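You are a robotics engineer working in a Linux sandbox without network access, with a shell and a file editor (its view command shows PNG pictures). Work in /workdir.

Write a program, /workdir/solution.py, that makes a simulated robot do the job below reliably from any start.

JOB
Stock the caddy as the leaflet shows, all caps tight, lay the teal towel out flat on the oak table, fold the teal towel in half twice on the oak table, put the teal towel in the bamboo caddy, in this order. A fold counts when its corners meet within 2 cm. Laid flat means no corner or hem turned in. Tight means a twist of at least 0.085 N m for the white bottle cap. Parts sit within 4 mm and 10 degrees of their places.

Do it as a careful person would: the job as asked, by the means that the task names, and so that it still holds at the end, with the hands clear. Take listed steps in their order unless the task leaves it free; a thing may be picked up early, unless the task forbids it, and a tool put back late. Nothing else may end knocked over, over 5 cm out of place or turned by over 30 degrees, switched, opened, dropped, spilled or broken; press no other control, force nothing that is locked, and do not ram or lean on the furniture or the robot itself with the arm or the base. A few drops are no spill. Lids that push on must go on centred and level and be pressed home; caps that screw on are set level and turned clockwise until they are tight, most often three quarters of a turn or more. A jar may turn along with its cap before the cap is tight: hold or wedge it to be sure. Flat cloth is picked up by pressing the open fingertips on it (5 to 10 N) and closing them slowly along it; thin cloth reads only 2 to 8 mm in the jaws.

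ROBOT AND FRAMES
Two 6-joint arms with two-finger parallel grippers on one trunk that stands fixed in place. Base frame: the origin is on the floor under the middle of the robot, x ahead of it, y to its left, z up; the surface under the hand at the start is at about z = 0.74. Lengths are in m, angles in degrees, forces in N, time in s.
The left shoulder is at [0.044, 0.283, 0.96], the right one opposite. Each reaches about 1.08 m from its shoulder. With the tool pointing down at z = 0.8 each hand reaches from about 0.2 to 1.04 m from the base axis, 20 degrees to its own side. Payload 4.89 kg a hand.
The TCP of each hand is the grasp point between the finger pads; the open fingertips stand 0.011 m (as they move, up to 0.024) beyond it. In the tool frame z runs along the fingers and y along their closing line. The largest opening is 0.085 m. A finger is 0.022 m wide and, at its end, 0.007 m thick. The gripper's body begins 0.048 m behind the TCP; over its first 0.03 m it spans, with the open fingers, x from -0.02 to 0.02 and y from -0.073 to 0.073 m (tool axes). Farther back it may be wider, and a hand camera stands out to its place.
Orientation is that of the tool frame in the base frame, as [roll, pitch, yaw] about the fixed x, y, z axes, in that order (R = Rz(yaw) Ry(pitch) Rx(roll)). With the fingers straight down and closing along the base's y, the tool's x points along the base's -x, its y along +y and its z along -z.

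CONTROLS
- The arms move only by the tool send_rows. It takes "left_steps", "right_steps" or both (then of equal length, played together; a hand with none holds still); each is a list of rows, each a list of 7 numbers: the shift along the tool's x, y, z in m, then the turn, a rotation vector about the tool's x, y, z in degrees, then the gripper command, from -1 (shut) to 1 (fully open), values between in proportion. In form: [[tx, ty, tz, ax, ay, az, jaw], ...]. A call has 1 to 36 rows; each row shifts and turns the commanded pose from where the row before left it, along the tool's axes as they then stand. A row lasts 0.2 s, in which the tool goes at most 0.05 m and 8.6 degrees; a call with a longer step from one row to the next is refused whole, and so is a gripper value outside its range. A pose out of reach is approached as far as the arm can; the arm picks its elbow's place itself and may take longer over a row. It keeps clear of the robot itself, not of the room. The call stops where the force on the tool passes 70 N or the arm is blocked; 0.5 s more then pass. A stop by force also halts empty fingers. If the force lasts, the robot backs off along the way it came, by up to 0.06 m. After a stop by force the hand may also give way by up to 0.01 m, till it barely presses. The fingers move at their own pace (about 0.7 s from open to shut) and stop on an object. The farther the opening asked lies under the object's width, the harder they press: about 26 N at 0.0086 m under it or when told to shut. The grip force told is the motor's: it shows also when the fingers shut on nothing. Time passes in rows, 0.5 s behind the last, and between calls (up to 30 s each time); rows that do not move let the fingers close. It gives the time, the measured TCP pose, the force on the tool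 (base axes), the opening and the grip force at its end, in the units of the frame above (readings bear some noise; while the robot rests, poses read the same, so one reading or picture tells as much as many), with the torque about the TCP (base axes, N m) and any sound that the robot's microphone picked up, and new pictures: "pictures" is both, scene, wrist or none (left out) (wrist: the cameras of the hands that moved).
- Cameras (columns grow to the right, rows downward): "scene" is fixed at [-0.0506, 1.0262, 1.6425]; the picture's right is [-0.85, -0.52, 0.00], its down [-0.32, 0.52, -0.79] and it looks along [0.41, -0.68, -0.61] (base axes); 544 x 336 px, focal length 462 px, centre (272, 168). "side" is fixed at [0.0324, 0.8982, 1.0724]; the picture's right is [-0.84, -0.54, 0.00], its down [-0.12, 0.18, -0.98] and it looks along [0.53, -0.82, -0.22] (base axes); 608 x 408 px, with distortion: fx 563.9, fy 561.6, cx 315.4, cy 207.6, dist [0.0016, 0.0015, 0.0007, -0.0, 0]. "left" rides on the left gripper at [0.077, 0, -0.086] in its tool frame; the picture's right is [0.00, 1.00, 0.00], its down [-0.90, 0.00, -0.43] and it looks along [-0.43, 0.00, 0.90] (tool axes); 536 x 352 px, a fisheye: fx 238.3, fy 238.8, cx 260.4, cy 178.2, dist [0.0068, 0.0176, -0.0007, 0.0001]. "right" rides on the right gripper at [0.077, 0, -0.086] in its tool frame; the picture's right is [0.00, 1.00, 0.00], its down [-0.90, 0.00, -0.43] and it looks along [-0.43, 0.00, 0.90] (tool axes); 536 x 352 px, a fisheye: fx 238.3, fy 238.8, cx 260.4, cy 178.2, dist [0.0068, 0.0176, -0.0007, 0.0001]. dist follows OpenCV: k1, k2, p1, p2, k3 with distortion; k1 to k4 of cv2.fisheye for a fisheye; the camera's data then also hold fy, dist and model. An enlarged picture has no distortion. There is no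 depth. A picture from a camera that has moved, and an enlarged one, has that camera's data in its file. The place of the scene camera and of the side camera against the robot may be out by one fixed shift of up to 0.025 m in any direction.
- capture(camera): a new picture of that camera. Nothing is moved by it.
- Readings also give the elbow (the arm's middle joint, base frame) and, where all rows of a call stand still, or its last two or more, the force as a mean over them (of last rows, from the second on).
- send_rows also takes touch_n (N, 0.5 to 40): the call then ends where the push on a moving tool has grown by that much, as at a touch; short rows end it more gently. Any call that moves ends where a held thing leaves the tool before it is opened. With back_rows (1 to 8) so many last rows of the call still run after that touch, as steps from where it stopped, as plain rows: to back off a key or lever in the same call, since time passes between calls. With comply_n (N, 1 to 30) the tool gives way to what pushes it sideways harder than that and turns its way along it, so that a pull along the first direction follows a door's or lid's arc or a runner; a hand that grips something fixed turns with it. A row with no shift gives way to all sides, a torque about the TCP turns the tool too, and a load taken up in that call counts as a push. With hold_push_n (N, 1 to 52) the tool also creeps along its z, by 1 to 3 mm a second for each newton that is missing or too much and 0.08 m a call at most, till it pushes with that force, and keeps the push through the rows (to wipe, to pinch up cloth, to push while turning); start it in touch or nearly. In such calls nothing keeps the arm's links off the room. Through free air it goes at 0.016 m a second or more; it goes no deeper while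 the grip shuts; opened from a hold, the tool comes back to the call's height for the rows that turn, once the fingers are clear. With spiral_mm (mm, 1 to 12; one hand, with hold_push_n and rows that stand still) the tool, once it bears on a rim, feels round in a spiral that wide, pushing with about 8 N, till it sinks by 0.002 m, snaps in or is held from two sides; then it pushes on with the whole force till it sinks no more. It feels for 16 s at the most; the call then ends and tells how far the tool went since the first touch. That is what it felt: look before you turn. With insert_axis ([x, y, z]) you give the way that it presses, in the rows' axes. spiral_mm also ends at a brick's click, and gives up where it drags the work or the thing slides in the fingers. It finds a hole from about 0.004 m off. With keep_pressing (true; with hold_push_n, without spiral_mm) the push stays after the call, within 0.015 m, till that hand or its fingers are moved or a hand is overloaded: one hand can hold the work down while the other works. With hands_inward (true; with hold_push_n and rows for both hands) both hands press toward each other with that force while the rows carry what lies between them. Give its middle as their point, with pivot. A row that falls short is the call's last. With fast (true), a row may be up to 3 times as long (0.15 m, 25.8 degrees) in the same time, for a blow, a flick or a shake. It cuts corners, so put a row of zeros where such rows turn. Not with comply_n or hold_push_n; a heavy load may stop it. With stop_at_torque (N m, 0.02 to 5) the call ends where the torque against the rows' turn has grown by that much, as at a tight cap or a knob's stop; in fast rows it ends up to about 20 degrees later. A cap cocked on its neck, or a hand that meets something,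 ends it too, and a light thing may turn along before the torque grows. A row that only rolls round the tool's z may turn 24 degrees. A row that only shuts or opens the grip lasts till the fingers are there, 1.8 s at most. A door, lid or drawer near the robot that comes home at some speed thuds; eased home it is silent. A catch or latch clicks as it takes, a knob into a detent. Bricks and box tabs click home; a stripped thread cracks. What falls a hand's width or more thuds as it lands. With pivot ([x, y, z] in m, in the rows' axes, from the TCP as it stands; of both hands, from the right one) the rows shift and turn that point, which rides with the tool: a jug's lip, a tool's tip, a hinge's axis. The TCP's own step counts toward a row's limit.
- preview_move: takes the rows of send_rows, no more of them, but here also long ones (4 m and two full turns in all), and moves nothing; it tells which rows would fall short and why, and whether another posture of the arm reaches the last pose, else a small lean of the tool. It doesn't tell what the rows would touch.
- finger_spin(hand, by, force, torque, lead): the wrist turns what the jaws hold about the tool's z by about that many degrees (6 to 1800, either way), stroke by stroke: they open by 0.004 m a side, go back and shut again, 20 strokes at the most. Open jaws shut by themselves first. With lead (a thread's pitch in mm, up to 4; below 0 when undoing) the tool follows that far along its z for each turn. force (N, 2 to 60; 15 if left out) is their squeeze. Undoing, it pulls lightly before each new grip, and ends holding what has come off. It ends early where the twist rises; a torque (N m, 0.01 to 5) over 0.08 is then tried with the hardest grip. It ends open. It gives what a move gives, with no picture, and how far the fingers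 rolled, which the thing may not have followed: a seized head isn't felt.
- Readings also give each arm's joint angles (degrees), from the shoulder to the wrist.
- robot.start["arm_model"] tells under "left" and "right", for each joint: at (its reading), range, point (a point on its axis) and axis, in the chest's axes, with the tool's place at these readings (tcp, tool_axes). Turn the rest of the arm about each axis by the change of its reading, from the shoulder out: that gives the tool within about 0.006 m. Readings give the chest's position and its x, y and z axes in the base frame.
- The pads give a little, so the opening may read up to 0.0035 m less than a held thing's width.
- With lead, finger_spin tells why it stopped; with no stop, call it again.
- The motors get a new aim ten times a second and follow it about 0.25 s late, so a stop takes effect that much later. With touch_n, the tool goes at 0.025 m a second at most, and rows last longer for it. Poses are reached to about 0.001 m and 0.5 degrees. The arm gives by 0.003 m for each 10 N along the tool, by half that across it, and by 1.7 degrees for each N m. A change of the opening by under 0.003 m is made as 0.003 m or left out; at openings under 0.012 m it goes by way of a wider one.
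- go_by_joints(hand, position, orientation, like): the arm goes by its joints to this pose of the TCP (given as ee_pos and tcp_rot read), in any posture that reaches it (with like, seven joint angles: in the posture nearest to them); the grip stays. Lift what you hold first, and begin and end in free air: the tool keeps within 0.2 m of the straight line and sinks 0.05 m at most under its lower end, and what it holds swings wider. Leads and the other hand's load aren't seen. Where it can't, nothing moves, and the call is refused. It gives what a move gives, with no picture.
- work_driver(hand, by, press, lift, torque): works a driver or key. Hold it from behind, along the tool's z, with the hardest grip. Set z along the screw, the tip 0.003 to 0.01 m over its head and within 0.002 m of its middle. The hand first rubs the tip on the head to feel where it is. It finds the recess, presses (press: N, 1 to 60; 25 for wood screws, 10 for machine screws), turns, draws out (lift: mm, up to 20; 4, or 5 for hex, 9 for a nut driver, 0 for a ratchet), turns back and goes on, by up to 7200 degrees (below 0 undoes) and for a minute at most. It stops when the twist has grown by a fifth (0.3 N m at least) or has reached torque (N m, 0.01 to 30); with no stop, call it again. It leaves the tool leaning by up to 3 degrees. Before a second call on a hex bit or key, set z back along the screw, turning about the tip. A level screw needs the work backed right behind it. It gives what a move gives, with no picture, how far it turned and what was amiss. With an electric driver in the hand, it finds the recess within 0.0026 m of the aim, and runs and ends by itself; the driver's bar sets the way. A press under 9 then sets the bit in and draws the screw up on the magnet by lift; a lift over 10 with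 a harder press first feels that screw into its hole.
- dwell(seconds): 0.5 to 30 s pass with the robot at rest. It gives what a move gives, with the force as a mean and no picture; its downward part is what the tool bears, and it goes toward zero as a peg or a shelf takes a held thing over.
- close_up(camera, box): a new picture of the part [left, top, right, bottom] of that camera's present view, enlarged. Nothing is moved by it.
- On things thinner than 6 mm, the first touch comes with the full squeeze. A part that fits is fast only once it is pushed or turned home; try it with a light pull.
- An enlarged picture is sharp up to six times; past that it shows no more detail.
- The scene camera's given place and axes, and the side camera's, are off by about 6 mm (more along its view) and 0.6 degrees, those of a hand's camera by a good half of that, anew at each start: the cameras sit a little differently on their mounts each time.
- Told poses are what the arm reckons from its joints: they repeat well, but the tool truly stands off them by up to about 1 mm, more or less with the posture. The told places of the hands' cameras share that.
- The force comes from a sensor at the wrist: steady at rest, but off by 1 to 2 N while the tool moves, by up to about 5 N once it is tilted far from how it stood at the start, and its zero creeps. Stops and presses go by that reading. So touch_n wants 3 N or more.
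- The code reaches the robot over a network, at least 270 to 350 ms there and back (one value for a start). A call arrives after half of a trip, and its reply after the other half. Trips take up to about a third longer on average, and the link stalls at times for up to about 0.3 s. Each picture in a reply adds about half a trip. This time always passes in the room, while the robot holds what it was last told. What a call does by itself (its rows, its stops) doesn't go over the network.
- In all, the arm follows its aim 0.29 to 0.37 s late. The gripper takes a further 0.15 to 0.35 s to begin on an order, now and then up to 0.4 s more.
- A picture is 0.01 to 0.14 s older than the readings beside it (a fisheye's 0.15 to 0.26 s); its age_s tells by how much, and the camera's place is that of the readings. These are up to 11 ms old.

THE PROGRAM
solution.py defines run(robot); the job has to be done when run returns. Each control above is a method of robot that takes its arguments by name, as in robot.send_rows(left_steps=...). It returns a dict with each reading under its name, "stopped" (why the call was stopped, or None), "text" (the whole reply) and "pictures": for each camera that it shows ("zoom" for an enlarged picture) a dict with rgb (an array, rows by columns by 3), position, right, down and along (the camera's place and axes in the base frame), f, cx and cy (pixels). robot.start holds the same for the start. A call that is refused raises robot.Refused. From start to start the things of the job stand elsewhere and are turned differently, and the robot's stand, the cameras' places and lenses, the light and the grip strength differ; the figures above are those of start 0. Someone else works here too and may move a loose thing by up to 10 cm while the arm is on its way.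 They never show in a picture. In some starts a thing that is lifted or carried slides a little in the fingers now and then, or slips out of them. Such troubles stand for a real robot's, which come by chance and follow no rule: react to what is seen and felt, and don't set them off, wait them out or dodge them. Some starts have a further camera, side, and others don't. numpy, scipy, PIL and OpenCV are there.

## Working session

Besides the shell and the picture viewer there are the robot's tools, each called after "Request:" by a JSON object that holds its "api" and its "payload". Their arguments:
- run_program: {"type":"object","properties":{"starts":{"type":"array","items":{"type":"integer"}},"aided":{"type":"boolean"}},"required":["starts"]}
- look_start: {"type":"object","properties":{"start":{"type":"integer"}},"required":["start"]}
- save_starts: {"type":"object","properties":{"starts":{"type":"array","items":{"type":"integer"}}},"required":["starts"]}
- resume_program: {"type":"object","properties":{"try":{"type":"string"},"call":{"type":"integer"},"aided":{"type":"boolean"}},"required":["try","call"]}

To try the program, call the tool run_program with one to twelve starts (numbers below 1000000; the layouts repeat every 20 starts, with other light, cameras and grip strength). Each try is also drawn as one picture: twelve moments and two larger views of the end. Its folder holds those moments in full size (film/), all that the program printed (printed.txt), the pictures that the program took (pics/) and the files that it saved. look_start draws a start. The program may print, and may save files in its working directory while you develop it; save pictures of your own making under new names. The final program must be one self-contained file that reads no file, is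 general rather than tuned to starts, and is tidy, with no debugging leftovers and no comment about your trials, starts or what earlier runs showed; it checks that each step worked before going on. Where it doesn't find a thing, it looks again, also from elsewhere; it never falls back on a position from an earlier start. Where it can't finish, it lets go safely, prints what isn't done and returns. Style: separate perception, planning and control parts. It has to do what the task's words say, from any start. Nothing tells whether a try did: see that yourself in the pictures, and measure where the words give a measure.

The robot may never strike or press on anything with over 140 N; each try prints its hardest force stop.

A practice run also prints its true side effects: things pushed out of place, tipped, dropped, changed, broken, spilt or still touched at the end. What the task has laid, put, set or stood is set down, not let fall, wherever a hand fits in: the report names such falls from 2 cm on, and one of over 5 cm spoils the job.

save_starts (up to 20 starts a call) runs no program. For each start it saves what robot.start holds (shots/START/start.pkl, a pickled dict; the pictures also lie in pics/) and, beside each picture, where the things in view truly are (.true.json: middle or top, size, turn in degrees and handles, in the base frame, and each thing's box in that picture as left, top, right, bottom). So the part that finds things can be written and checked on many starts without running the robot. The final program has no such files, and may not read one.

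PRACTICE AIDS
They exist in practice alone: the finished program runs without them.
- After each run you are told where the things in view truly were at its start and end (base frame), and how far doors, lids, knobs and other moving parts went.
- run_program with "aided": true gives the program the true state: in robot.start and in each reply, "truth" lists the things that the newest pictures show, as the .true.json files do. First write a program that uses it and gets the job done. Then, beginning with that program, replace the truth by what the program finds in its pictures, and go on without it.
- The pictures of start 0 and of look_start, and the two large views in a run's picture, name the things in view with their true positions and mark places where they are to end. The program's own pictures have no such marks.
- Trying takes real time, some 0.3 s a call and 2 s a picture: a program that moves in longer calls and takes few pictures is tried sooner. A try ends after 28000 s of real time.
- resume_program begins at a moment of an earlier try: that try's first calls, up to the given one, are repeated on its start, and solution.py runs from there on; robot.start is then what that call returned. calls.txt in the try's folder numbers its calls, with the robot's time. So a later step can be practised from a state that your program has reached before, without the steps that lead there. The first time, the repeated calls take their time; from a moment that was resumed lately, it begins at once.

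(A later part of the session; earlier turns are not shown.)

Request:
{"api": "run_program", "payload": {"starts": [20,21,24,25,27,29,30,32,33,34,37,39], "aided": true}}

```text
start 20: the program crashed; ended at 0 s after 0 calls; force stops 0; side effects: none; picture: runs/037_start20/film.png
truly, at the start (base frame, m): micellar water bottle middle [0.655, 0.315, 0.791], turned -21.0 degrees; cotton pad jar middle [0.704, 0.429, 0.773], turned -92.0 degrees; face brush middle [0.652, 0.24, 0.787], turned -131.0 degrees; white bottle cap middle [0.651, 0.1, 0.749], turned -39.0 degrees; bamboo jar lid middle [0.537, 0.36, 0.747], turned -105.0 degrees; brush cover middle [0.341, 0.321, 0.753], turned -180.0 degrees; teal towel middle [0.502, -0.344, 0.758], its own corners [[0.534, -0.282, 0.743], [0.533, -0.4, 0.743], [0.441, -0.49, 0.743], [0.466, -0.247, 0.743]], 40% lying open; oak table top [0.588, 0.03, 0.74], turned -90.0 degrees; bamboo caddy top [0.388, 0.175, 0.75], turned -90.0 degrees; leaflet middle [0.807, 0.152, 0.873], turned -89.0 degrees; dust cover middle [0.553, 0.545, 0.745], turned -90.0 degrees; bamboo caddy middle [0.428, 0.175, 0.756], turned -90.0 degrees; purple colour pan middle [0.473, 0.545, 0.745], turned -90.0 degrees; dust cover middle [0.553, 0.62, 0.745], turned -90.0 degrees; leaflet middle [0.727, 0.71, 0.873], turned -90.0 degrees
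truly, at the end (base frame, m): micellar water bottle middle [0.655, 0.315, 0.791], turned -21.0 degrees; cotton pad jar middle [0.704, 0.429, 0.773], turned -92.0 degrees; face brush middle [0.652, 0.24, 0.787], turned -131.0 degrees; white bottle cap middle [0.651, 0.1, 0.749], turned -39.0 degrees; bamboo jar lid middle [0.537, 0.36, 0.747], turned -105.0 degrees; brush cover middle [0.341, 0.321, 0.753], turned -180.0 degrees; teal towel middle [0.502, -0.344, 0.758], its own corners [[0.534, -0.282, 0.743], [0.533, -0.4, 0.743], [0.441, -0.49, 0.743], [0.466, -0.247, 0.743]], 40% lying open; oak table top [0.588, 0.03, 0.74], turned -90.0 degrees; bamboo caddy top [0.388, 0.175, 0.75], turned -90.0 degrees; leaflet middle [0.807, 0.152, 0.873], turned -89.0 degrees; dust cover middle [0.553, 0.545, 0.745], turned -90.0 degrees; bamboo caddy middle [0.428, 0.175, 0.756], turned -90.0 degrees; purple colour pan middle [0.473, 0.545, 0.745], turned -90.0 degrees; dust cover middle [0.553, 0.62, 0.745], turned -90.0 degrees; leaflet middle [0.727, 0.71, 0.873], turned -90.0 degrees
Traceback (most recent call last):
  File "solution.py", line 2037
    _RG=[0]; _wrap(Rig,'grip',lambda r,s,h,o,**k:_RG.__setitem__(0,_RG[0]+(o==0.02)*(_HANG[0])))
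                                                                                                ^
IndentationError: unindent does not match any outer indentation level

start 21: the program crashed; ended at 0 s after 0 calls; force stops 0; side effects: none; picture: runs/037_start21/film.png
truly, at the start (base frame, m): micellar water bottle middle [0.674, 0.394, 0.791], turned 44.0 degrees; cotton pad jar middle [0.508, 0.339, 0.773], turned -162.0 degrees; face brush middle [0.599, 0.128, 0.787], turned 10.0 degrees; white bottle cap middle [0.445, 0.274, 0.749], turned 81.0 degrees; bamboo jar lid middle [0.63, 0.015, 0.747], turned -172.0 degrees; brush cover middle [0.594, 0.261, 0.753], turned -71.0 degrees; teal towel middle [0.587, -0.405, 0.758], its own corners [[0.606, -0.329, 0.743], [0.616, -0.456, 0.743], [0.547, -0.552, 0.77], [0.553, -0.312, 0.743]], 37% lying open; oak table top [0.588, -0.02, 0.74], turned -90.0 degrees; bamboo caddy top [0.367, 0.104, 0.75], turned -86.0 degrees; bamboo caddy middle [0.407, 0.106, 0.756], turned -86.0 degrees; leaflet middle [0.812, 0.083, 0.873], turned -90.0 degrees; dust cover middle [0.553, 0.495, 0.745], turned -90.0 degrees; purple colour pan middle [0.473, 0.495, 0.745], turned -90.0 degrees
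truly, at the end (base frame, m): micellar water bottle middle [0.674, 0.394, 0.791], turned 44.0 degrees; cotton pad jar middle [0.508, 0.339, 0.773], turned -162.0 degrees; face brush middle [0.599, 0.128, 0.787], turned 10.0 degrees; white bottle cap middle [0.445, 0.274, 0.749], turned 81.0 degrees; bamboo jar lid middle [0.63, 0.015, 0.747], turned -172.0 degrees; brush cover middle [0.594, 0.261, 0.753], turned -71.0 degrees; teal towel middle [0.587, -0.405, 0.758], its own corners [[0.606, -0.329, 0.743], [0.616, -0.456, 0.743], [0.547, -0.552, 0.77], [0.553, -0.312, 0.743]], 37% lying open; oak table top [0.588, -0.02, 0.74], turned -90.0 degrees; bamboo caddy top [0.367, 0.104, 0.75], turned -86.0 degrees; bamboo caddy middle [0.407, 0.106, 0.756], turned -86.0 degrees; leaflet middle [0.812, 0.083, 0.873], turned -90.0 degrees; dust cover middle [0.553, 0.495, 0.745], turned -90.0 degrees; purple colour pan middle [0.473, 0.495, 0.745], turned -90.0 degrees
Traceback (most recent call last):
  File "solution.py", line 2037
    _RG=[0]; _wrap(Rig,'grip',lambda r,s,h,o,**k:_RG.__setitem__(0,_RG[0]+(o==0.02)*(_HANG[0])))
                                                                                                ^
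IndentationError: unindent does not match any outer indentation level

start 24: the program crashed; ended at 0 s after 0 calls; force stops 0; side effects: none; picture: runs/037_start24/film.png
truly, at the start (base frame, m): micellar water bottle middle [0.486, 0.394, 0.791], turned 164.0 degrees; cotton pad jar middle [0.496, 0.274, 0.773], turned -118.0 degrees; face brush middle [0.57, 0.281, 0.787], turned 118.0 degrees; white bottle cap middle [0.371, 0.276, 0.749], turned 45.0 degrees; bamboo jar lid middle [0.586, 0.38, 0.747], turned -142.0 degrees; brush cover middle [0.674, 0.131, 0.753], turned -154.0 degrees; teal towel middle [0.573, -0.402, 0.759], its own corners [[0.589, -0.326, 0.743], [0.619, -0.45, 0.743], [0.557, -0.569, 0.745], [0.522, -0.328, 0.743]], 40% lying open; oak table top [0.638, -0.02, 0.74], turned -90.0 degrees; bamboo caddy top [0.5, 0.017, 0.75], turned -6.0 degrees; leaflet middle [0.844, 0.08, 0.873], turned -86.0 degrees; dust cover middle [0.603, 0.495, 0.745], turned -90.0 degrees; bamboo caddy middle [0.505, 0.057, 0.756], turned -6.0 degrees; purple colour pan middle [0.523, 0.495, 0.745], turned -90.0 degrees; dust cover middle [0.603, 0.57, 0.745], turned -90.0 degrees; orange colour pan middle [0.443, 0.495, 0.745], turned -90.0 degrees; pink colour pan middle [0.523, 0.57, 0.745], turned -90.0 degrees
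truly, at the end (base frame, m): micellar water bottle middle [0.486, 0.394, 0.791], turned 164.0 degrees; cotton pad jar middle [0.496, 0.274, 0.773], turned -118.0 degrees; face brush middle [0.57, 0.281, 0.787], turned 118.0 degrees; white bottle cap middle [0.371, 0.276, 0.749], turned 45.0 degrees; bamboo jar lid middle [0.586, 0.38, 0.747], turned -142.0 degrees; brush cover middle [0.674, 0.131, 0.753], turned -154.0 degrees; teal towel middle [0.573, -0.402, 0.759], its own corners [[0.589, -0.326, 0.743], [0.619, -0.45, 0.743], [0.557, -0.569, 0.745], [0.522, -0.328, 0.743]], 40% lying open; oak table top [0.638, -0.02, 0.74], turned -90.0 degrees; bamboo caddy top [0.5, 0.017, 0.75], turned -6.0 degrees; leaflet middle [0.844, 0.08, 0.873], turned -86.0 degrees; dust cover middle [0.603, 0.495, 0.745], turned -90.0 degrees; bamboo caddy middle [0.505, 0.057, 0.756], turned -6.0 degrees; purple colour pan middle [0.523, 0.495, 0.745], turned -90.0 degrees; dust cover middle [0.603, 0.57, 0.745], turned -90.0 degrees; orange colour pan middle [0.443, 0.495, 0.745], turned -90.0 degrees; pink colour pan middle [0.523, 0.57, 0.745], turned -90.0 degrees
Traceback (most recent call last):
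  File "solution.py", line 2037
    _RG=[0]; _wrap(Rig,'grip',lambda r,s,h,o,**k:_RG.__setitem__(0,_RG[0]+(o==0.02)*(_HANG[0])))
                                                                                                ^
IndentationError: unindent does not match any outer indentation level

start 25: the program crashed; ended at 0 s after 0 calls; force stops 0; side effects: none; picture: runs/037_start25/film.png
truly, at the start (base frame, m): micellar water bottle middle [0.377, 0.391, 0.791], turned 171.0 degrees; cotton pad jar middle [0.51, 0.424, 0.773], turned -108.0 degrees; face brush middle [0.613, 0.33, 0.787], turned -102.0 degrees; white bottle cap middle [0.5, 0.315, 0.749], turned 42.0 degrees; bamboo jar lid middle [0.664, -0.048, 0.747], turned -80.0 degrees; brush cover middle [0.683, 0.15, 0.753], turned -74.0 degrees; teal towel middle [0.605, -0.447, 0.759], its own corners [[0.627, -0.362, 0.743], [0.642, -0.499, 0.743], [0.638, -0.561, 0.76], [0.57, -0.37, 0.743]], 32% lying open; oak table top [0.638, -0.02, 0.74], turned -90.0 degrees; bamboo caddy top [0.438, 0.125, 0.75], turned -90.0 degrees; bamboo caddy middle [0.478, 0.125, 0.756], turned -90.0 degrees; dust cover middle [0.603, 0.495, 0.745], turned -90.0 degrees; leaflet middle [0.866, 0.135, 0.873], turned -88.0 degrees; purple colour pan middle [0.523, 0.495, 0.745], turned -90.0 degrees; orange colour pan middle [0.443, 0.495, 0.745], turned -90.0 degrees; dust cover middle [0.603, 0.57, 0.745], turned -90.0 degrees; pink colour pan middle [0.523, 0.57, 0.745], turned -90.0 degrees
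truly, at the end (base frame, m): micellar water bottle middle [0.377, 0.391, 0.791], turned 171.0 degrees; cotton pad jar middle [0.51, 0.424, 0.773], turned -108.0 degrees; face brush middle [0.613, 0.33, 0.787], turned -102.0 degrees; white bottle cap middle [0.5, 0.315, 0.749], turned 42.0 degrees; bamboo jar lid middle [0.664, -0.048, 0.747], turned -80.0 degrees; brush cover middle [0.683, 0.15, 0.753], turned -74.0 degrees; teal towel middle [0.605, -0.447, 0.759], its own corners [[0.627, -0.362, 0.743], [0.642, -0.499, 0.743], [0.638, -0.561, 0.76], [0.57, -0.37, 0.743]], 32% lying open; oak table top [0.638, -0.02, 0.74], turned -90.0 degrees; bamboo caddy top [0.438, 0.125, 0.75], turned -90.0 degrees; bamboo caddy middle [0.478, 0.125, 0.756], turned -90.0 degrees; dust cover middle [0.603, 0.495, 0.745], turned -90.0 degrees; leaflet middle [0.866, 0.135, 0.873], turned -88.0 degrees; purple colour pan middle [0.523, 0.495, 0.745], turned -90.0 degrees; orange colour pan middle [0.443, 0.495, 0.745], turned -90.0 degrees; dust cover middle [0.603, 0.57, 0.745], turned -90.0 degrees; pink colour pan middle [0.523, 0.57, 0.745], turned -90.0 degrees
Traceback (most recent call last):
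  File "solution.py", line 2037
    _RG=[0]; _wrap(Rig,'grip',lambda r,s,h,o,**k:_RG.__setitem__(0,_RG[0]+(o==0.02)*(_HANG[0])))
                                                                                                ^
IndentationError: unindent does not match any outer indentation level

start 27: the program crashed; ended at 0 s after 0 calls; force stops 0; side effects: none; picture: runs/037_start27/film.png
truly, at the start (base frame, m): micellar water bottle middle [0.408, 0.305, 0.791], turned -96.0 degrees; cotton pad jar middle [0.523, 0.337, 0.773], turned 180.0 degrees; face brush middle [0.493, -0.061, 0.787], turned -169.0 degrees; white bottle cap middle [0.627, 0.257, 0.749], turned 180.0 degrees; bamboo jar lid middle [0.311, 0.314, 0.747], turned -150.0 degrees; brush cover middle [0.482, 0.412, 0.753], turned 77.0 degrees; teal towel middle [0.58, -0.429, 0.758], its own corners [[0.595, -0.346, 0.743], [0.63, -0.472, 0.742], [0.569, -0.591, 0.758], [0.541, -0.359, 0.743]], 39% lying open; oak table top [0.588, -0.02, 0.74], turned -90.0 degrees; bamboo caddy top [0.388, 0.125, 0.75], turned -90.0 degrees; leaflet middle [0.78, 0.205, 0.873], turned -95.0 degrees; bamboo caddy middle [0.428, 0.125, 0.756], turned -90.0 degrees; dust cover middle [0.553, 0.495, 0.745], turned -90.0 degrees; purple colour pan middle [0.473, 0.495, 0.745], turned -90.0 degrees
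truly, at the end (base frame, m): micellar water bottle middle [0.408, 0.305, 0.791], turned -96.0 degrees; cotton pad jar middle [0.523, 0.337, 0.773], turned 180.0 degrees; face brush middle [0.493, -0.061, 0.787], turned -169.0 degrees; white bottle cap middle [0.627, 0.257, 0.749], turned 180.0 degrees; bamboo jar lid middle [0.311, 0.314, 0.747], turned -150.0 degrees; brush cover middle [0.482, 0.412, 0.753], turned 77.0 degrees; teal towel middle [0.58, -0.429, 0.758], its own corners [[0.595, -0.346, 0.743], [0.63, -0.472, 0.742], [0.569, -0.591, 0.758], [0.541, -0.359, 0.743]], 39% lying open; oak table top [0.588, -0.02, 0.74], turned -90.0 degrees; bamboo caddy top [0.388, 0.125, 0.75], turned -90.0 degrees; leaflet middle [0.78, 0.205, 0.873], turned -95.0 degrees; bamboo caddy middle [0.428, 0.125, 0.756], turned -90.0 degrees; dust cover middle [0.553, 0.495, 0.745], turned -90.0 degrees; purple colour pan middle [0.473, 0.495, 0.745], turned -90.0 degrees
Traceback (most recent call last):
  File "solution.py", line 2037
    _RG=[0]; _wrap(Rig,'grip',lambda r,s,h,o,**k:_RG.__setitem__(0,_RG[0]+(o==0.02)*(_HANG[0])))
                                                                                                ^
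IndentationError: unindent does not match any outer indentation level

start 29: the program crashed; ended at 0 s after 0 calls; force stops 0; side effects: none; picture: runs/037_start29/film.png
truly, at the start (base frame, m): micellar water bottle middle [0.326, 0.535, 0.791], turned 147.0 degrees; cotton pad jar middle [0.565, 0.067, 0.773], turned 163.0 degrees; face brush middle [0.491, 0.446, 0.787], turned 22.0 degrees; white bottle cap middle [0.411, 0.519, 0.749], turned 2.0 degrees; bamboo jar lid middle [0.531, 0.554, 0.747], turned 61.0 degrees; brush cover middle [0.615, 0.331, 0.753], turned -70.0 degrees; teal towel middle [0.531, -0.326, 0.76], its own corners [[0.543, -0.241, 0.743], [0.578, -0.367, 0.742], [0.569, -0.405, 0.782], [0.444, -0.23, 0.743]], 34% lying open; oak table top [0.588, 0.13, 0.74], turned -90.0 degrees; bamboo caddy top [0.388, 0.275, 0.75], turned -90.0 degrees; bamboo caddy middle [0.428, 0.275, 0.756], turned -90.0 degrees; leaflet middle [0.82, 0.349, 0.873], turned -90.0 degrees; dust cover middle [0.553, 0.645, 0.745], turned -90.0 degrees; purple colour pan middle [0.473, 0.645, 0.745], turned -90.0 degrees; orange colour pan middle [0.393, 0.645, 0.745], turned -90.0 degrees
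truly, at the end (base frame, m): micellar water bottle middle [0.326, 0.535, 0.791], turned 147.0 degrees; cotton pad jar middle [0.565, 0.067, 0.773], turned 163.0 degrees; face brush middle [0.491, 0.446, 0.787], turned 22.0 degrees; white bottle cap middle [0.411, 0.519, 0.749], turned 2.0 degrees; bamboo jar lid middle [0.531, 0.554, 0.747], turned 61.0 degrees; brush cover middle [0.615, 0.331, 0.753], turned -70.0 degrees; teal towel middle [0.531, -0.326, 0.76], its own corners [[0.543, -0.241, 0.743], [0.578, -0.367, 0.742], [0.569, -0.405, 0.782], [0.444, -0.23, 0.743]], 34% lying open; oak table top [0.588, 0.13, 0.74], turned -90.0 degrees; bamboo caddy top [0.388, 0.275, 0.75], turned -90.0 degrees; bamboo caddy middle [0.428, 0.275, 0.756], turned -90.0 degrees; leaflet middle [0.82, 0.349, 0.873], turned -90.0 degrees; dust cover middle [0.553, 0.645, 0.745], turned -90.0 degrees; purple colour pan middle [0.473, 0.645, 0.745], turned -90.0 degrees; orange colour pan middle [0.393, 0.645, 0.745], turned -90.0 degrees
Traceback (most recent call last):
  File "solution.py", line 2037
    _RG=[0]; _wrap(Rig,'grip',lambda r,s,h,o,**k:_RG.__setitem__(0,_RG[0]+(o==0.02)*(_HANG[0])))
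                                                                                                ^
IndentationError: unindent does not match any outer indentation level

start 30: the program crashed; ended at 0 s after 0 calls; force stops 0; side effects: none; picture: runs/037_start30/film.png
truly, at the start (base frame, m): micellar water bottle middle [0.477, 0.394, 0.791], turned -102.0 degrees; cotton pad jar middle [0.715, -0.067, 0.773], turned -40.0 degrees; face brush middle [0.787, 0.24, 0.787], turned 161.0 degrees; white bottle cap middle [0.631, 0.264, 0.749], turned 10.0 degrees; bamboo jar lid middle [0.547, 0.319, 0.747], turned -6.0 degrees; brush cover middle [0.766, 0.176, 0.753], turned -117.0 degrees; teal towel middle [0.674, -0.472, 0.761], its own corners [[0.691, -0.409, 0.743], [0.708, -0.527, 0.743], [0.641, -0.582, 0.796], [0.631, -0.37, 0.743]], 35% lying open; oak table top [0.738, -0.02, 0.74], turned -90.0 degrees; bamboo caddy top [0.538, 0.125, 0.75], turned -90.0 degrees; bamboo caddy middle [0.578, 0.125, 0.756], turned -90.0 degrees; dust cover middle [0.703, 0.495, 0.745], turned -90.0 degrees; purple colour pan middle [0.623, 0.495, 0.745], turned -90.0 degrees; orange colour pan middle [0.543, 0.495, 0.745], turned -90.0 degrees; leaflet middle [0.953, 0.094, 0.873], turned -93.0 degrees; dust cover middle [0.703, 0.57, 0.745], turned -90.0 degrees; pink colour pan middle [0.623, 0.57, 0.745], turned -90.0 degrees
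truly, at the end (base frame, m): micellar water bottle middle [0.477, 0.394, 0.791], turned -102.0 degrees; cotton pad jar middle [0.715, -0.067, 0.773], turned -40.0 degrees; face brush middle [0.787, 0.24, 0.787], turned 161.0 degrees; white bottle cap middle [0.631, 0.264, 0.749], turned 10.0 degrees; bamboo jar lid middle [0.547, 0.319, 0.747], turned -6.0 degrees; brush cover middle [0.766, 0.176, 0.753], turned -117.0 degrees; teal towel middle [0.674, -0.472, 0.761], its own corners [[0.691, -0.409, 0.743], [0.708, -0.527, 0.743], [0.641, -0.582, 0.796], [0.631, -0.37, 0.743]], 35% lying open; oak table top [0.738, -0.02, 0.74], turned -90.0 degrees; bamboo caddy top [0.538, 0.125, 0.75], turned -90.0 degrees; bamboo caddy middle [0.578, 0.125, 0.756], turned -90.0 degrees; dust cover middle [0.703, 0.495, 0.745], turned -90.0 degrees; purple colour pan middle [0.623, 0.495, 0.745], turned -90.0 degrees; orange colour pan middle [0.543, 0.495, 0.745], turned -90.0 degrees; leaflet middle [0.953, 0.094, 0.873], turned -93.0 degrees; dust cover middle [0.703, 0.57, 0.745], turned -90.0 degrees; pink colour pan middle [0.623, 0.57, 0.745], turned -90.0 degrees
Traceback (most recent call last):
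  File "solution.py", line 2037
    _RG=[0]; _wrap(Rig,'grip',lambda r,s,h,o,**k:_RG.__setitem__(0,_RG[0]+(o==0.02)*(_HANG[0])))
                                                                                                ^
IndentationError: unindent does not match any outer indentation level

start 32: the program crashed; ended at 0 s after 0 calls; force stops 0; side effects: none; picture: runs/037_start32/film.png
truly, at the start (base frame, m): micellar water bottle middle [0.43, 0.517, 0.791], turned 133.0 degrees; cotton pad jar middle [0.286, 0.494, 0.773], turned 103.0 degrees; face brush middle [0.352, 0.486, 0.787], turned -170.0 degrees; white bottle cap middle [0.605, 0.467, 0.749], turned -53.0 degrees; bamboo jar lid middle [0.601, 0.276, 0.747], turned 114.0 degrees; brush cover middle [0.508, 0.451, 0.753], turned -149.0 degrees; teal towel middle [0.49, -0.3, 0.758], its own corners [[0.51, -0.215, 0.743], [0.539, -0.342, 0.742], [0.477, -0.433, 0.785], [0.399, -0.198, 0.743]], 40% lying open; oak table top [0.538, 0.13, 0.74], turned -90.0 degrees; bamboo caddy top [0.338, 0.275, 0.75], turned -90.0 degrees; bamboo caddy middle [0.378, 0.275, 0.756], turned -90.0 degrees; leaflet middle [0.767, 0.248, 0.873], turned -87.0 degrees; dust cover middle [0.503, 0.645, 0.745], turned -90.0 degrees; purple colour pan middle [0.423, 0.645, 0.745], turned -90.0 degrees; orange colour pan middle [0.343, 0.645, 0.745], turned -90.0 degrees; dust cover middle [0.503, 0.72, 0.745], turned -90.0 degrees; pink colour pan middle [0.423, 0.72, 0.745], turned -90.0 degrees
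truly, at the end (base frame, m): micellar water bottle middle [0.43, 0.517, 0.791], turned 133.0 degrees; cotton pad jar middle [0.286, 0.494, 0.773], turned 103.0 degrees; face brush middle [0.352, 0.486, 0.787], turned -170.0 degrees; white bottle cap middle [0.605, 0.467, 0.749], turned -53.0 degrees; bamboo jar lid middle [0.601, 0.276, 0.747], turned 114.0 degrees; brush cover middle [0.508, 0.451, 0.753], turned -149.0 degrees; teal towel middle [0.49, -0.3, 0.758], its own corners [[0.51, -0.215, 0.743], [0.539, -0.342, 0.742], [0.477, -0.433, 0.785], [0.399, -0.198, 0.743]], 40% lying open; oak table top [0.538, 0.13, 0.74], turned -90.0 degrees; bamboo caddy top [0.338, 0.275, 0.75], turned -90.0 degrees; bamboo caddy middle [0.378, 0.275, 0.756], turned -90.0 degrees; leaflet middle [0.767, 0.248, 0.873], turned -87.0 degrees; dust cover middle [0.503, 0.645, 0.745], turned -90.0 degrees; purple colour pan middle [0.423, 0.645, 0.745], turned -90.0 degrees; orange colour pan middle [0.343, 0.645, 0.745], turned -90.0 degrees; dust cover middle [0.503, 0.72, 0.745], turned -90.0 degrees; pink colour pan middle [0.423, 0.72, 0.745], turned -90.0 degrees
Traceback (most recent call last):
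  File "solution.py", line 2037
    _RG=[0]; _wrap(Rig,'grip',lambda r,s,h,o,**k:_RG.__setitem__(0,_RG[0]+(o==0.02)*(_HANG[0])))
                                                                                                ^
IndentationError: unindent does not match any outer indentation level

start 33: the program crashed; ended at 0 s after 0 calls; force stops 0; side effects: none; picture: runs/037_start33/film.png
truly, at the start (base frame, m): micellar water bottle middle [0.375, 0.412, 0.791], turned -90.0 degrees; cotton pad jar middle [0.524, 0.446, 0.773], turned -149.0 degrees; face brush middle [0.66, 0.207, 0.787], turned -68.0 degrees; white bottle cap middle [0.715, 0.348, 0.749], turned -73.0 degrees; bamboo jar lid middle [0.685, 0.417, 0.747], turned 91.0 degrees; brush cover middle [0.727, 0.283, 0.753], turned 7.0 degrees; teal towel middle [0.599, -0.371, 0.759], its own corners [[0.597, -0.296, 0.743], [0.652, -0.407, 0.742], [0.651, -0.484, 0.782], [0.472, -0.309, 0.744]], 37% lying open; oak table top [0.638, 0.08, 0.74], turned -90.0 degrees; bamboo caddy top [0.438, 0.225, 0.75], turned -90.0 degrees; bamboo caddy middle [0.478, 0.225, 0.756], turned -90.0 degrees; leaflet middle [0.86, 0.273, 0.873], turned -91.0 degrees; purple colour pan middle [0.523, 0.595, 0.745], turned -90.0 degrees; orange colour pan middle [0.443, 0.595, 0.745], turned -90.0 degrees; dust cover middle [0.603, 0.595, 0.745], turned -90.0 degrees
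truly, at the end (base frame, m): micellar water bottle middle [0.375, 0.412, 0.791], turned -90.0 degrees; cotton pad jar middle [0.524, 0.446, 0.773], turned -149.0 degrees; face brush middle [0.66, 0.207, 0.787], turned -68.0 degrees; white bottle cap middle [0.715, 0.348, 0.749], turned -73.0 degrees; bamboo jar lid middle [0.685, 0.417, 0.747], turned 91.0 degrees; brush cover middle [0.727, 0.283, 0.753], turned 7.0 degrees; teal towel middle [0.599, -0.371, 0.759], its own corners [[0.597, -0.296, 0.743], [0.652, -0.407, 0.742], [0.651, -0.484, 0.782], [0.472, -0.309, 0.744]], 37% lying open; oak table top [0.638, 0.08, 0.74], turned -90.0 degrees; bamboo caddy top [0.438, 0.225, 0.75], turned -90.0 degrees; bamboo caddy middle [0.478, 0.225, 0.756], turned -90.0 degrees; leaflet middle [0.86, 0.273, 0.873], turned -91.0 degrees; purple colour pan middle [0.523, 0.595, 0.745], turned -90.0 degrees; orange colour pan middle [0.443, 0.595, 0.745], turned -90.0 degrees; dust cover middle [0.603, 0.595, 0.745], turned -90.0 degrees
Traceback (most recent call last):
  File "solution.py", line 2037
    _RG=[0]; _wrap(Rig,'grip',lambda r,s,h,o,**k:_RG.__setitem__(0,_RG[0]+(o==0.02)*(_HANG[0])))
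                                                                                                ^
IndentationError: unindent does not match any outer indentation level

start 34: the program crashed; ended at 0 s after 0 calls; force stops 0; side effects: none; picture: runs/037_start34/film.png
truly, at the start (base frame, m): micellar water bottle middle [0.379, 0.349, 0.791], turned 95.0 degrees; cotton pad jar middle [0.282, 0.269, 0.773], turned 152.0 degrees; face brush middle [0.611, 0.207, 0.787], turned -147.0 degrees; white bottle cap middle [0.292, 0.395, 0.749], turned 94.0 degrees; bamboo jar lid middle [0.508, 0.289, 0.747], turned 109.0 degrees; brush cover middle [0.609, 0.079, 0.753], turned -39.0 degrees; teal towel middle [0.465, -0.381, 0.759], its own corners [[0.485, -0.31, 0.743], [0.504, -0.431, 0.743], [0.42, -0.526, 0.744], [0.418, -0.266, 0.743]], 38% lying open; oak table top [0.538, -0.02, 0.74], turned -90.0 degrees; bamboo caddy top [0.431, 0.007, 0.75], turned 16.0 degrees; leaflet middle [0.767, 0.12, 0.873], turned -90.0 degrees; bamboo caddy middle [0.42, 0.046, 0.756], turned 16.0 degrees; yellow dish middle [0.573, -0.67, 0.751], turned -90.0 degrees; pink shorts middle [0.752, -0.709, 0.776], its own corners (two of the hem, then the upper outer ends) [[0.706, -0.699, 0.744], [0.715, -0.829, 0.744], [0.82, -0.828, 0.748], [0.845, -0.679, 0.745]], the middle of its top edge [0.772, -0.785, 0.744], 18% lying open; dust cover middle [0.503, 0.495, 0.745], turned -90.0 degrees; laundry basket middle [0.758, -0.73, 0.782], turned -90.0 degrees
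truly, at the end (base frame, m): micellar water bottle middle [0.379, 0.349, 0.791], turned 95.0 degrees; cotton pad jar middle [0.282, 0.269, 0.773], turned 152.0 degrees; face brush middle [0.611, 0.207, 0.787], turned -147.0 degrees; white bottle cap middle [0.292, 0.395, 0.749], turned 94.0 degrees; bamboo jar lid middle [0.508, 0.289, 0.747], turned 109.0 degrees; brush cover middle [0.609, 0.079, 0.753], turned -39.0 degrees; teal towel middle [0.465, -0.381, 0.759], its own corners [[0.485, -0.31, 0.743], [0.504, -0.431, 0.743], [0.42, -0.526, 0.744], [0.418, -0.266, 0.743]], 38% lying open; oak table top [0.538, -0.02, 0.74], turned -90.0 degrees; bamboo caddy top [0.431, 0.007, 0.75], turned 16.0 degrees; leaflet middle [0.767, 0.12, 0.873], turned -90.0 degrees; bamboo caddy middle [0.42, 0.046, 0.756], turned 16.0 degrees; yellow dish middle [0.573, -0.67, 0.751], turned -90.0 degrees; pink shorts middle [0.752, -0.709, 0.776], its own corners (two of the hem, then the upper outer ends) [[0.706, -0.699, 0.744], [0.715, -0.829, 0.744], [0.82, -0.828, 0.748], [0.845, -0.679, 0.745]], the middle of its top edge [0.772, -0.785, 0.744], 18% lying open; dust cover middle [0.503, 0.495, 0.745], turned -90.0 degrees; laundry basket middle [0.758, -0.73, 0.782], turned -90.0 degrees
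Traceback (most recent call last):
  File "solution.py", line 2037
    _RG=[0]; _wrap(Rig,'grip',lambda r,s,h,o,**k:_RG.__setitem__(0,_RG[0]+(o==0.02)*(_HANG[0])))
                                                                                                ^
IndentationError: unindent does not match any outer indentation level

start 37: the program crashed; ended at 0 s after 0 calls; force stops 0; side effects: none; picture: runs/037_start37/film.png
truly, at the start (base frame, m): micellar water bottle middle [0.257, 0.282, 0.791], turned 112.0 degrees; cotton pad jar middle [0.365, 0.334, 0.773], turned 167.0 degrees; face brush middle [0.621, 0.024, 0.787], turned -167.0 degrees; white bottle cap middle [0.614, 0.223, 0.749], turned 100.0 degrees; bamboo jar lid middle [0.606, 0.364, 0.747], turned 9.0 degrees; brush cover middle [0.612, 0.087, 0.753], turned -84.0 degrees; teal towel middle [0.463, -0.459, 0.759], its own corners [[0.498, -0.397, 0.743], [0.487, -0.521, 0.742], [0.44, -0.585, 0.776], [0.422, -0.372, 0.743]], 38% lying open; oak table top [0.538, -0.02, 0.74], turned -90.0 degrees; bamboo caddy top [0.433, 0.007, 0.75], turned 8.0 degrees; leaflet middle [0.767, 0.12, 0.873], turned -90.0 degrees; bamboo caddy middle [0.427, 0.047, 0.756], turned 8.0 degrees; dust cover middle [0.503, 0.495, 0.745], turned -90.0 degrees; purple colour pan middle [0.423, 0.495, 0.745], turned -90.0 degrees
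truly, at the end (base frame, m): micellar water bottle middle [0.257, 0.282, 0.791], turned 112.0 degrees; cotton pad jar middle [0.365, 0.334, 0.773], turned 167.0 degrees; face brush middle [0.621, 0.024, 0.787], turned -167.0 degrees; white bottle cap middle [0.614, 0.223, 0.749], turned 100.0 degrees; bamboo jar lid middle [0.606, 0.364, 0.747], turned 9.0 degrees; brush cover middle [0.612, 0.087, 0.753], turned -84.0 degrees; teal towel middle [0.463, -0.459, 0.759], its own corners [[0.498, -0.397, 0.743], [0.487, -0.521, 0.742], [0.44, -0.585, 0.776], [0.422, -0.372, 0.743]], 38% lying open; oak table top [0.538, -0.02, 0.74], turned -90.0 degrees; bamboo caddy top [0.433, 0.007, 0.75], turned 8.0 degrees; leaflet middle [0.767, 0.12, 0.873], turned -90.0 degrees; bamboo caddy middle [0.427, 0.047, 0.756], turned 8.0 degrees; dust cover middle [0.503, 0.495, 0.745], turned -90.0 degrees; purple colour pan middle [0.423, 0.495, 0.745], turned -90.0 degrees
Traceback (most recent call last):
  File "solution.py", line 2037
    _RG=[0]; _wrap(Rig,'grip',lambda r,s,h,o,**k:_RG.__setitem__(0,_RG[0]+(o==0.02)*(_HANG[0])))
                                                                                                ^
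IndentationError: unindent does not match any outer indentation level

start 39: the program crashed; ended at 0 s after 0 calls; force stops 0; side effects: none; picture: runs/037_start39/film.png
truly, at the start (base frame, m): micellar water bottle middle [0.303, 0.336, 0.791], turned 69.0 degrees; cotton pad jar middle [0.597, 0.365, 0.773], turned 28.0 degrees; face brush middle [0.663, 0.206, 0.787], turned -130.0 degrees; white bottle cap middle [0.346, 0.413, 0.749], turned -25.0 degrees; bamboo jar lid middle [0.473, 0.365, 0.747], turned 118.0 degrees; brush cover middle [0.657, 0.269, 0.753], turned -37.0 degrees; teal towel middle [0.551, -0.383, 0.76], its own corners [[0.572, -0.296, 0.743], [0.595, -0.427, 0.742], [0.55, -0.436, 0.779], [0.476, -0.276, 0.743]], 35% lying open; oak table top [0.588, 0.08, 0.74], turned -90.0 degrees; bamboo caddy top [0.501, 0.099, 0.75], turned 10.0 degrees; leaflet middle [0.817, 0.22, 0.873], turned -90.0 degrees; dust cover middle [0.553, 0.595, 0.745], turned -90.0 degrees; bamboo caddy middle [0.494, 0.138, 0.756], turned 10.0 degrees; purple colour pan middle [0.473, 0.595, 0.745], turned -90.0 degrees; orange colour pan middle [0.393, 0.595, 0.745], turned -90.0 degrees; dust cover middle [0.553, 0.67, 0.745], turned -90.0 degrees; pink colour pan middle [0.473, 0.67, 0.745], turned -90.0 degrees
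truly, at the end (base frame, m): micellar water bottle middle [0.303, 0.336, 0.791], turned 69.0 degrees; cotton pad jar middle [0.597, 0.365, 0.773], turned 28.0 degrees; face brush middle [0.663, 0.206, 0.787], turned -130.0 degrees; white bottle cap middle [0.346, 0.413, 0.749], turned -25.0 degrees; bamboo jar lid middle [0.473, 0.365, 0.747], turned 118.0 degrees; brush cover middle [0.657, 0.269, 0.753], turned -37.0 degrees; teal towel middle [0.551, -0.383, 0.76], its own corners [[0.572, -0.296, 0.743], [0.595, -0.427, 0.742], [0.55, -0.436, 0.779], [0.476, -0.276, 0.743]], 35% lying open; oak table top [0.588, 0.08, 0.74], turned -90.0 degrees; bamboo caddy top [0.501, 0.099, 0.75], turned 10.0 degrees; leaflet middle [0.817, 0.22, 0.873], turned -90.0 degrees; dust cover middle [0.553, 0.595, 0.745], turned -90.0 degrees; bamboo caddy middle [0.494, 0.138, 0.756], turned 10.0 degrees; purple colour pan middle [0.473, 0.595, 0.745], turned -90.0 degrees; orange colour pan middle [0.393, 0.595, 0.745], turned -90.0 degrees; dust cover middle [0.553, 0.67, 0.745], turned -90.0 degrees; pink colour pan middle [0.473, 0.67, 0.745], turned -90.0 degrees
Traceback (most recent call last):
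  File "solution.py", line 2037
    _RG=[0]; _wrap(Rig,'grip',lambda r,s,h,o,**k:_RG.__setitem__(0,_RG[0]+(o==0.02)*(_HANG[0])))
                                                                                                ^
IndentationError: unindent does not match any outer indentation level
```

```bash
cd /workdir && grep -n "_RG=\|_HANG=" dev/dbg.py && cat mk.sh && wc -l src/*.py dev/dbg.py
```

```text
106: _RG=[0]; _wrap(Rig,'grip',lambda r,s,h,o,**k:_RG.__setitem__(0,_RG[0]+(o==0.02)*(_HANG[0])))
107:_HANG=[0];  _wrap(TowelHandler,'fold_first',before=lambda *a:_HANG.__setitem__(0,1))
#!/bin/bash
# src/*.py + given dev files -> solution.py
cd /workdir; for f in src/*.py "${@/#/dev/}"; do cat $f; echo; echo; done | python3 -c "
import sys,re; print(re.sub(r'\n{4,}','\n\n\n',sys.stdin.read()).rstrip())" > solution.py; python3 -c "import solution"
  200 src/a_head.py
  210 src/b_see.py
  148 src/c_parts.py
   43 src/d_table.py
  133 src/e_towel.py
  110 src/f_plan.py
  214 src/g_towel.py
  136 src/h_ctrl.py
  410 src/i_stock.py
  285 src/j_towel.py
   30 src/k_run.py
  143 dev/dbg.py
 2062 total
```

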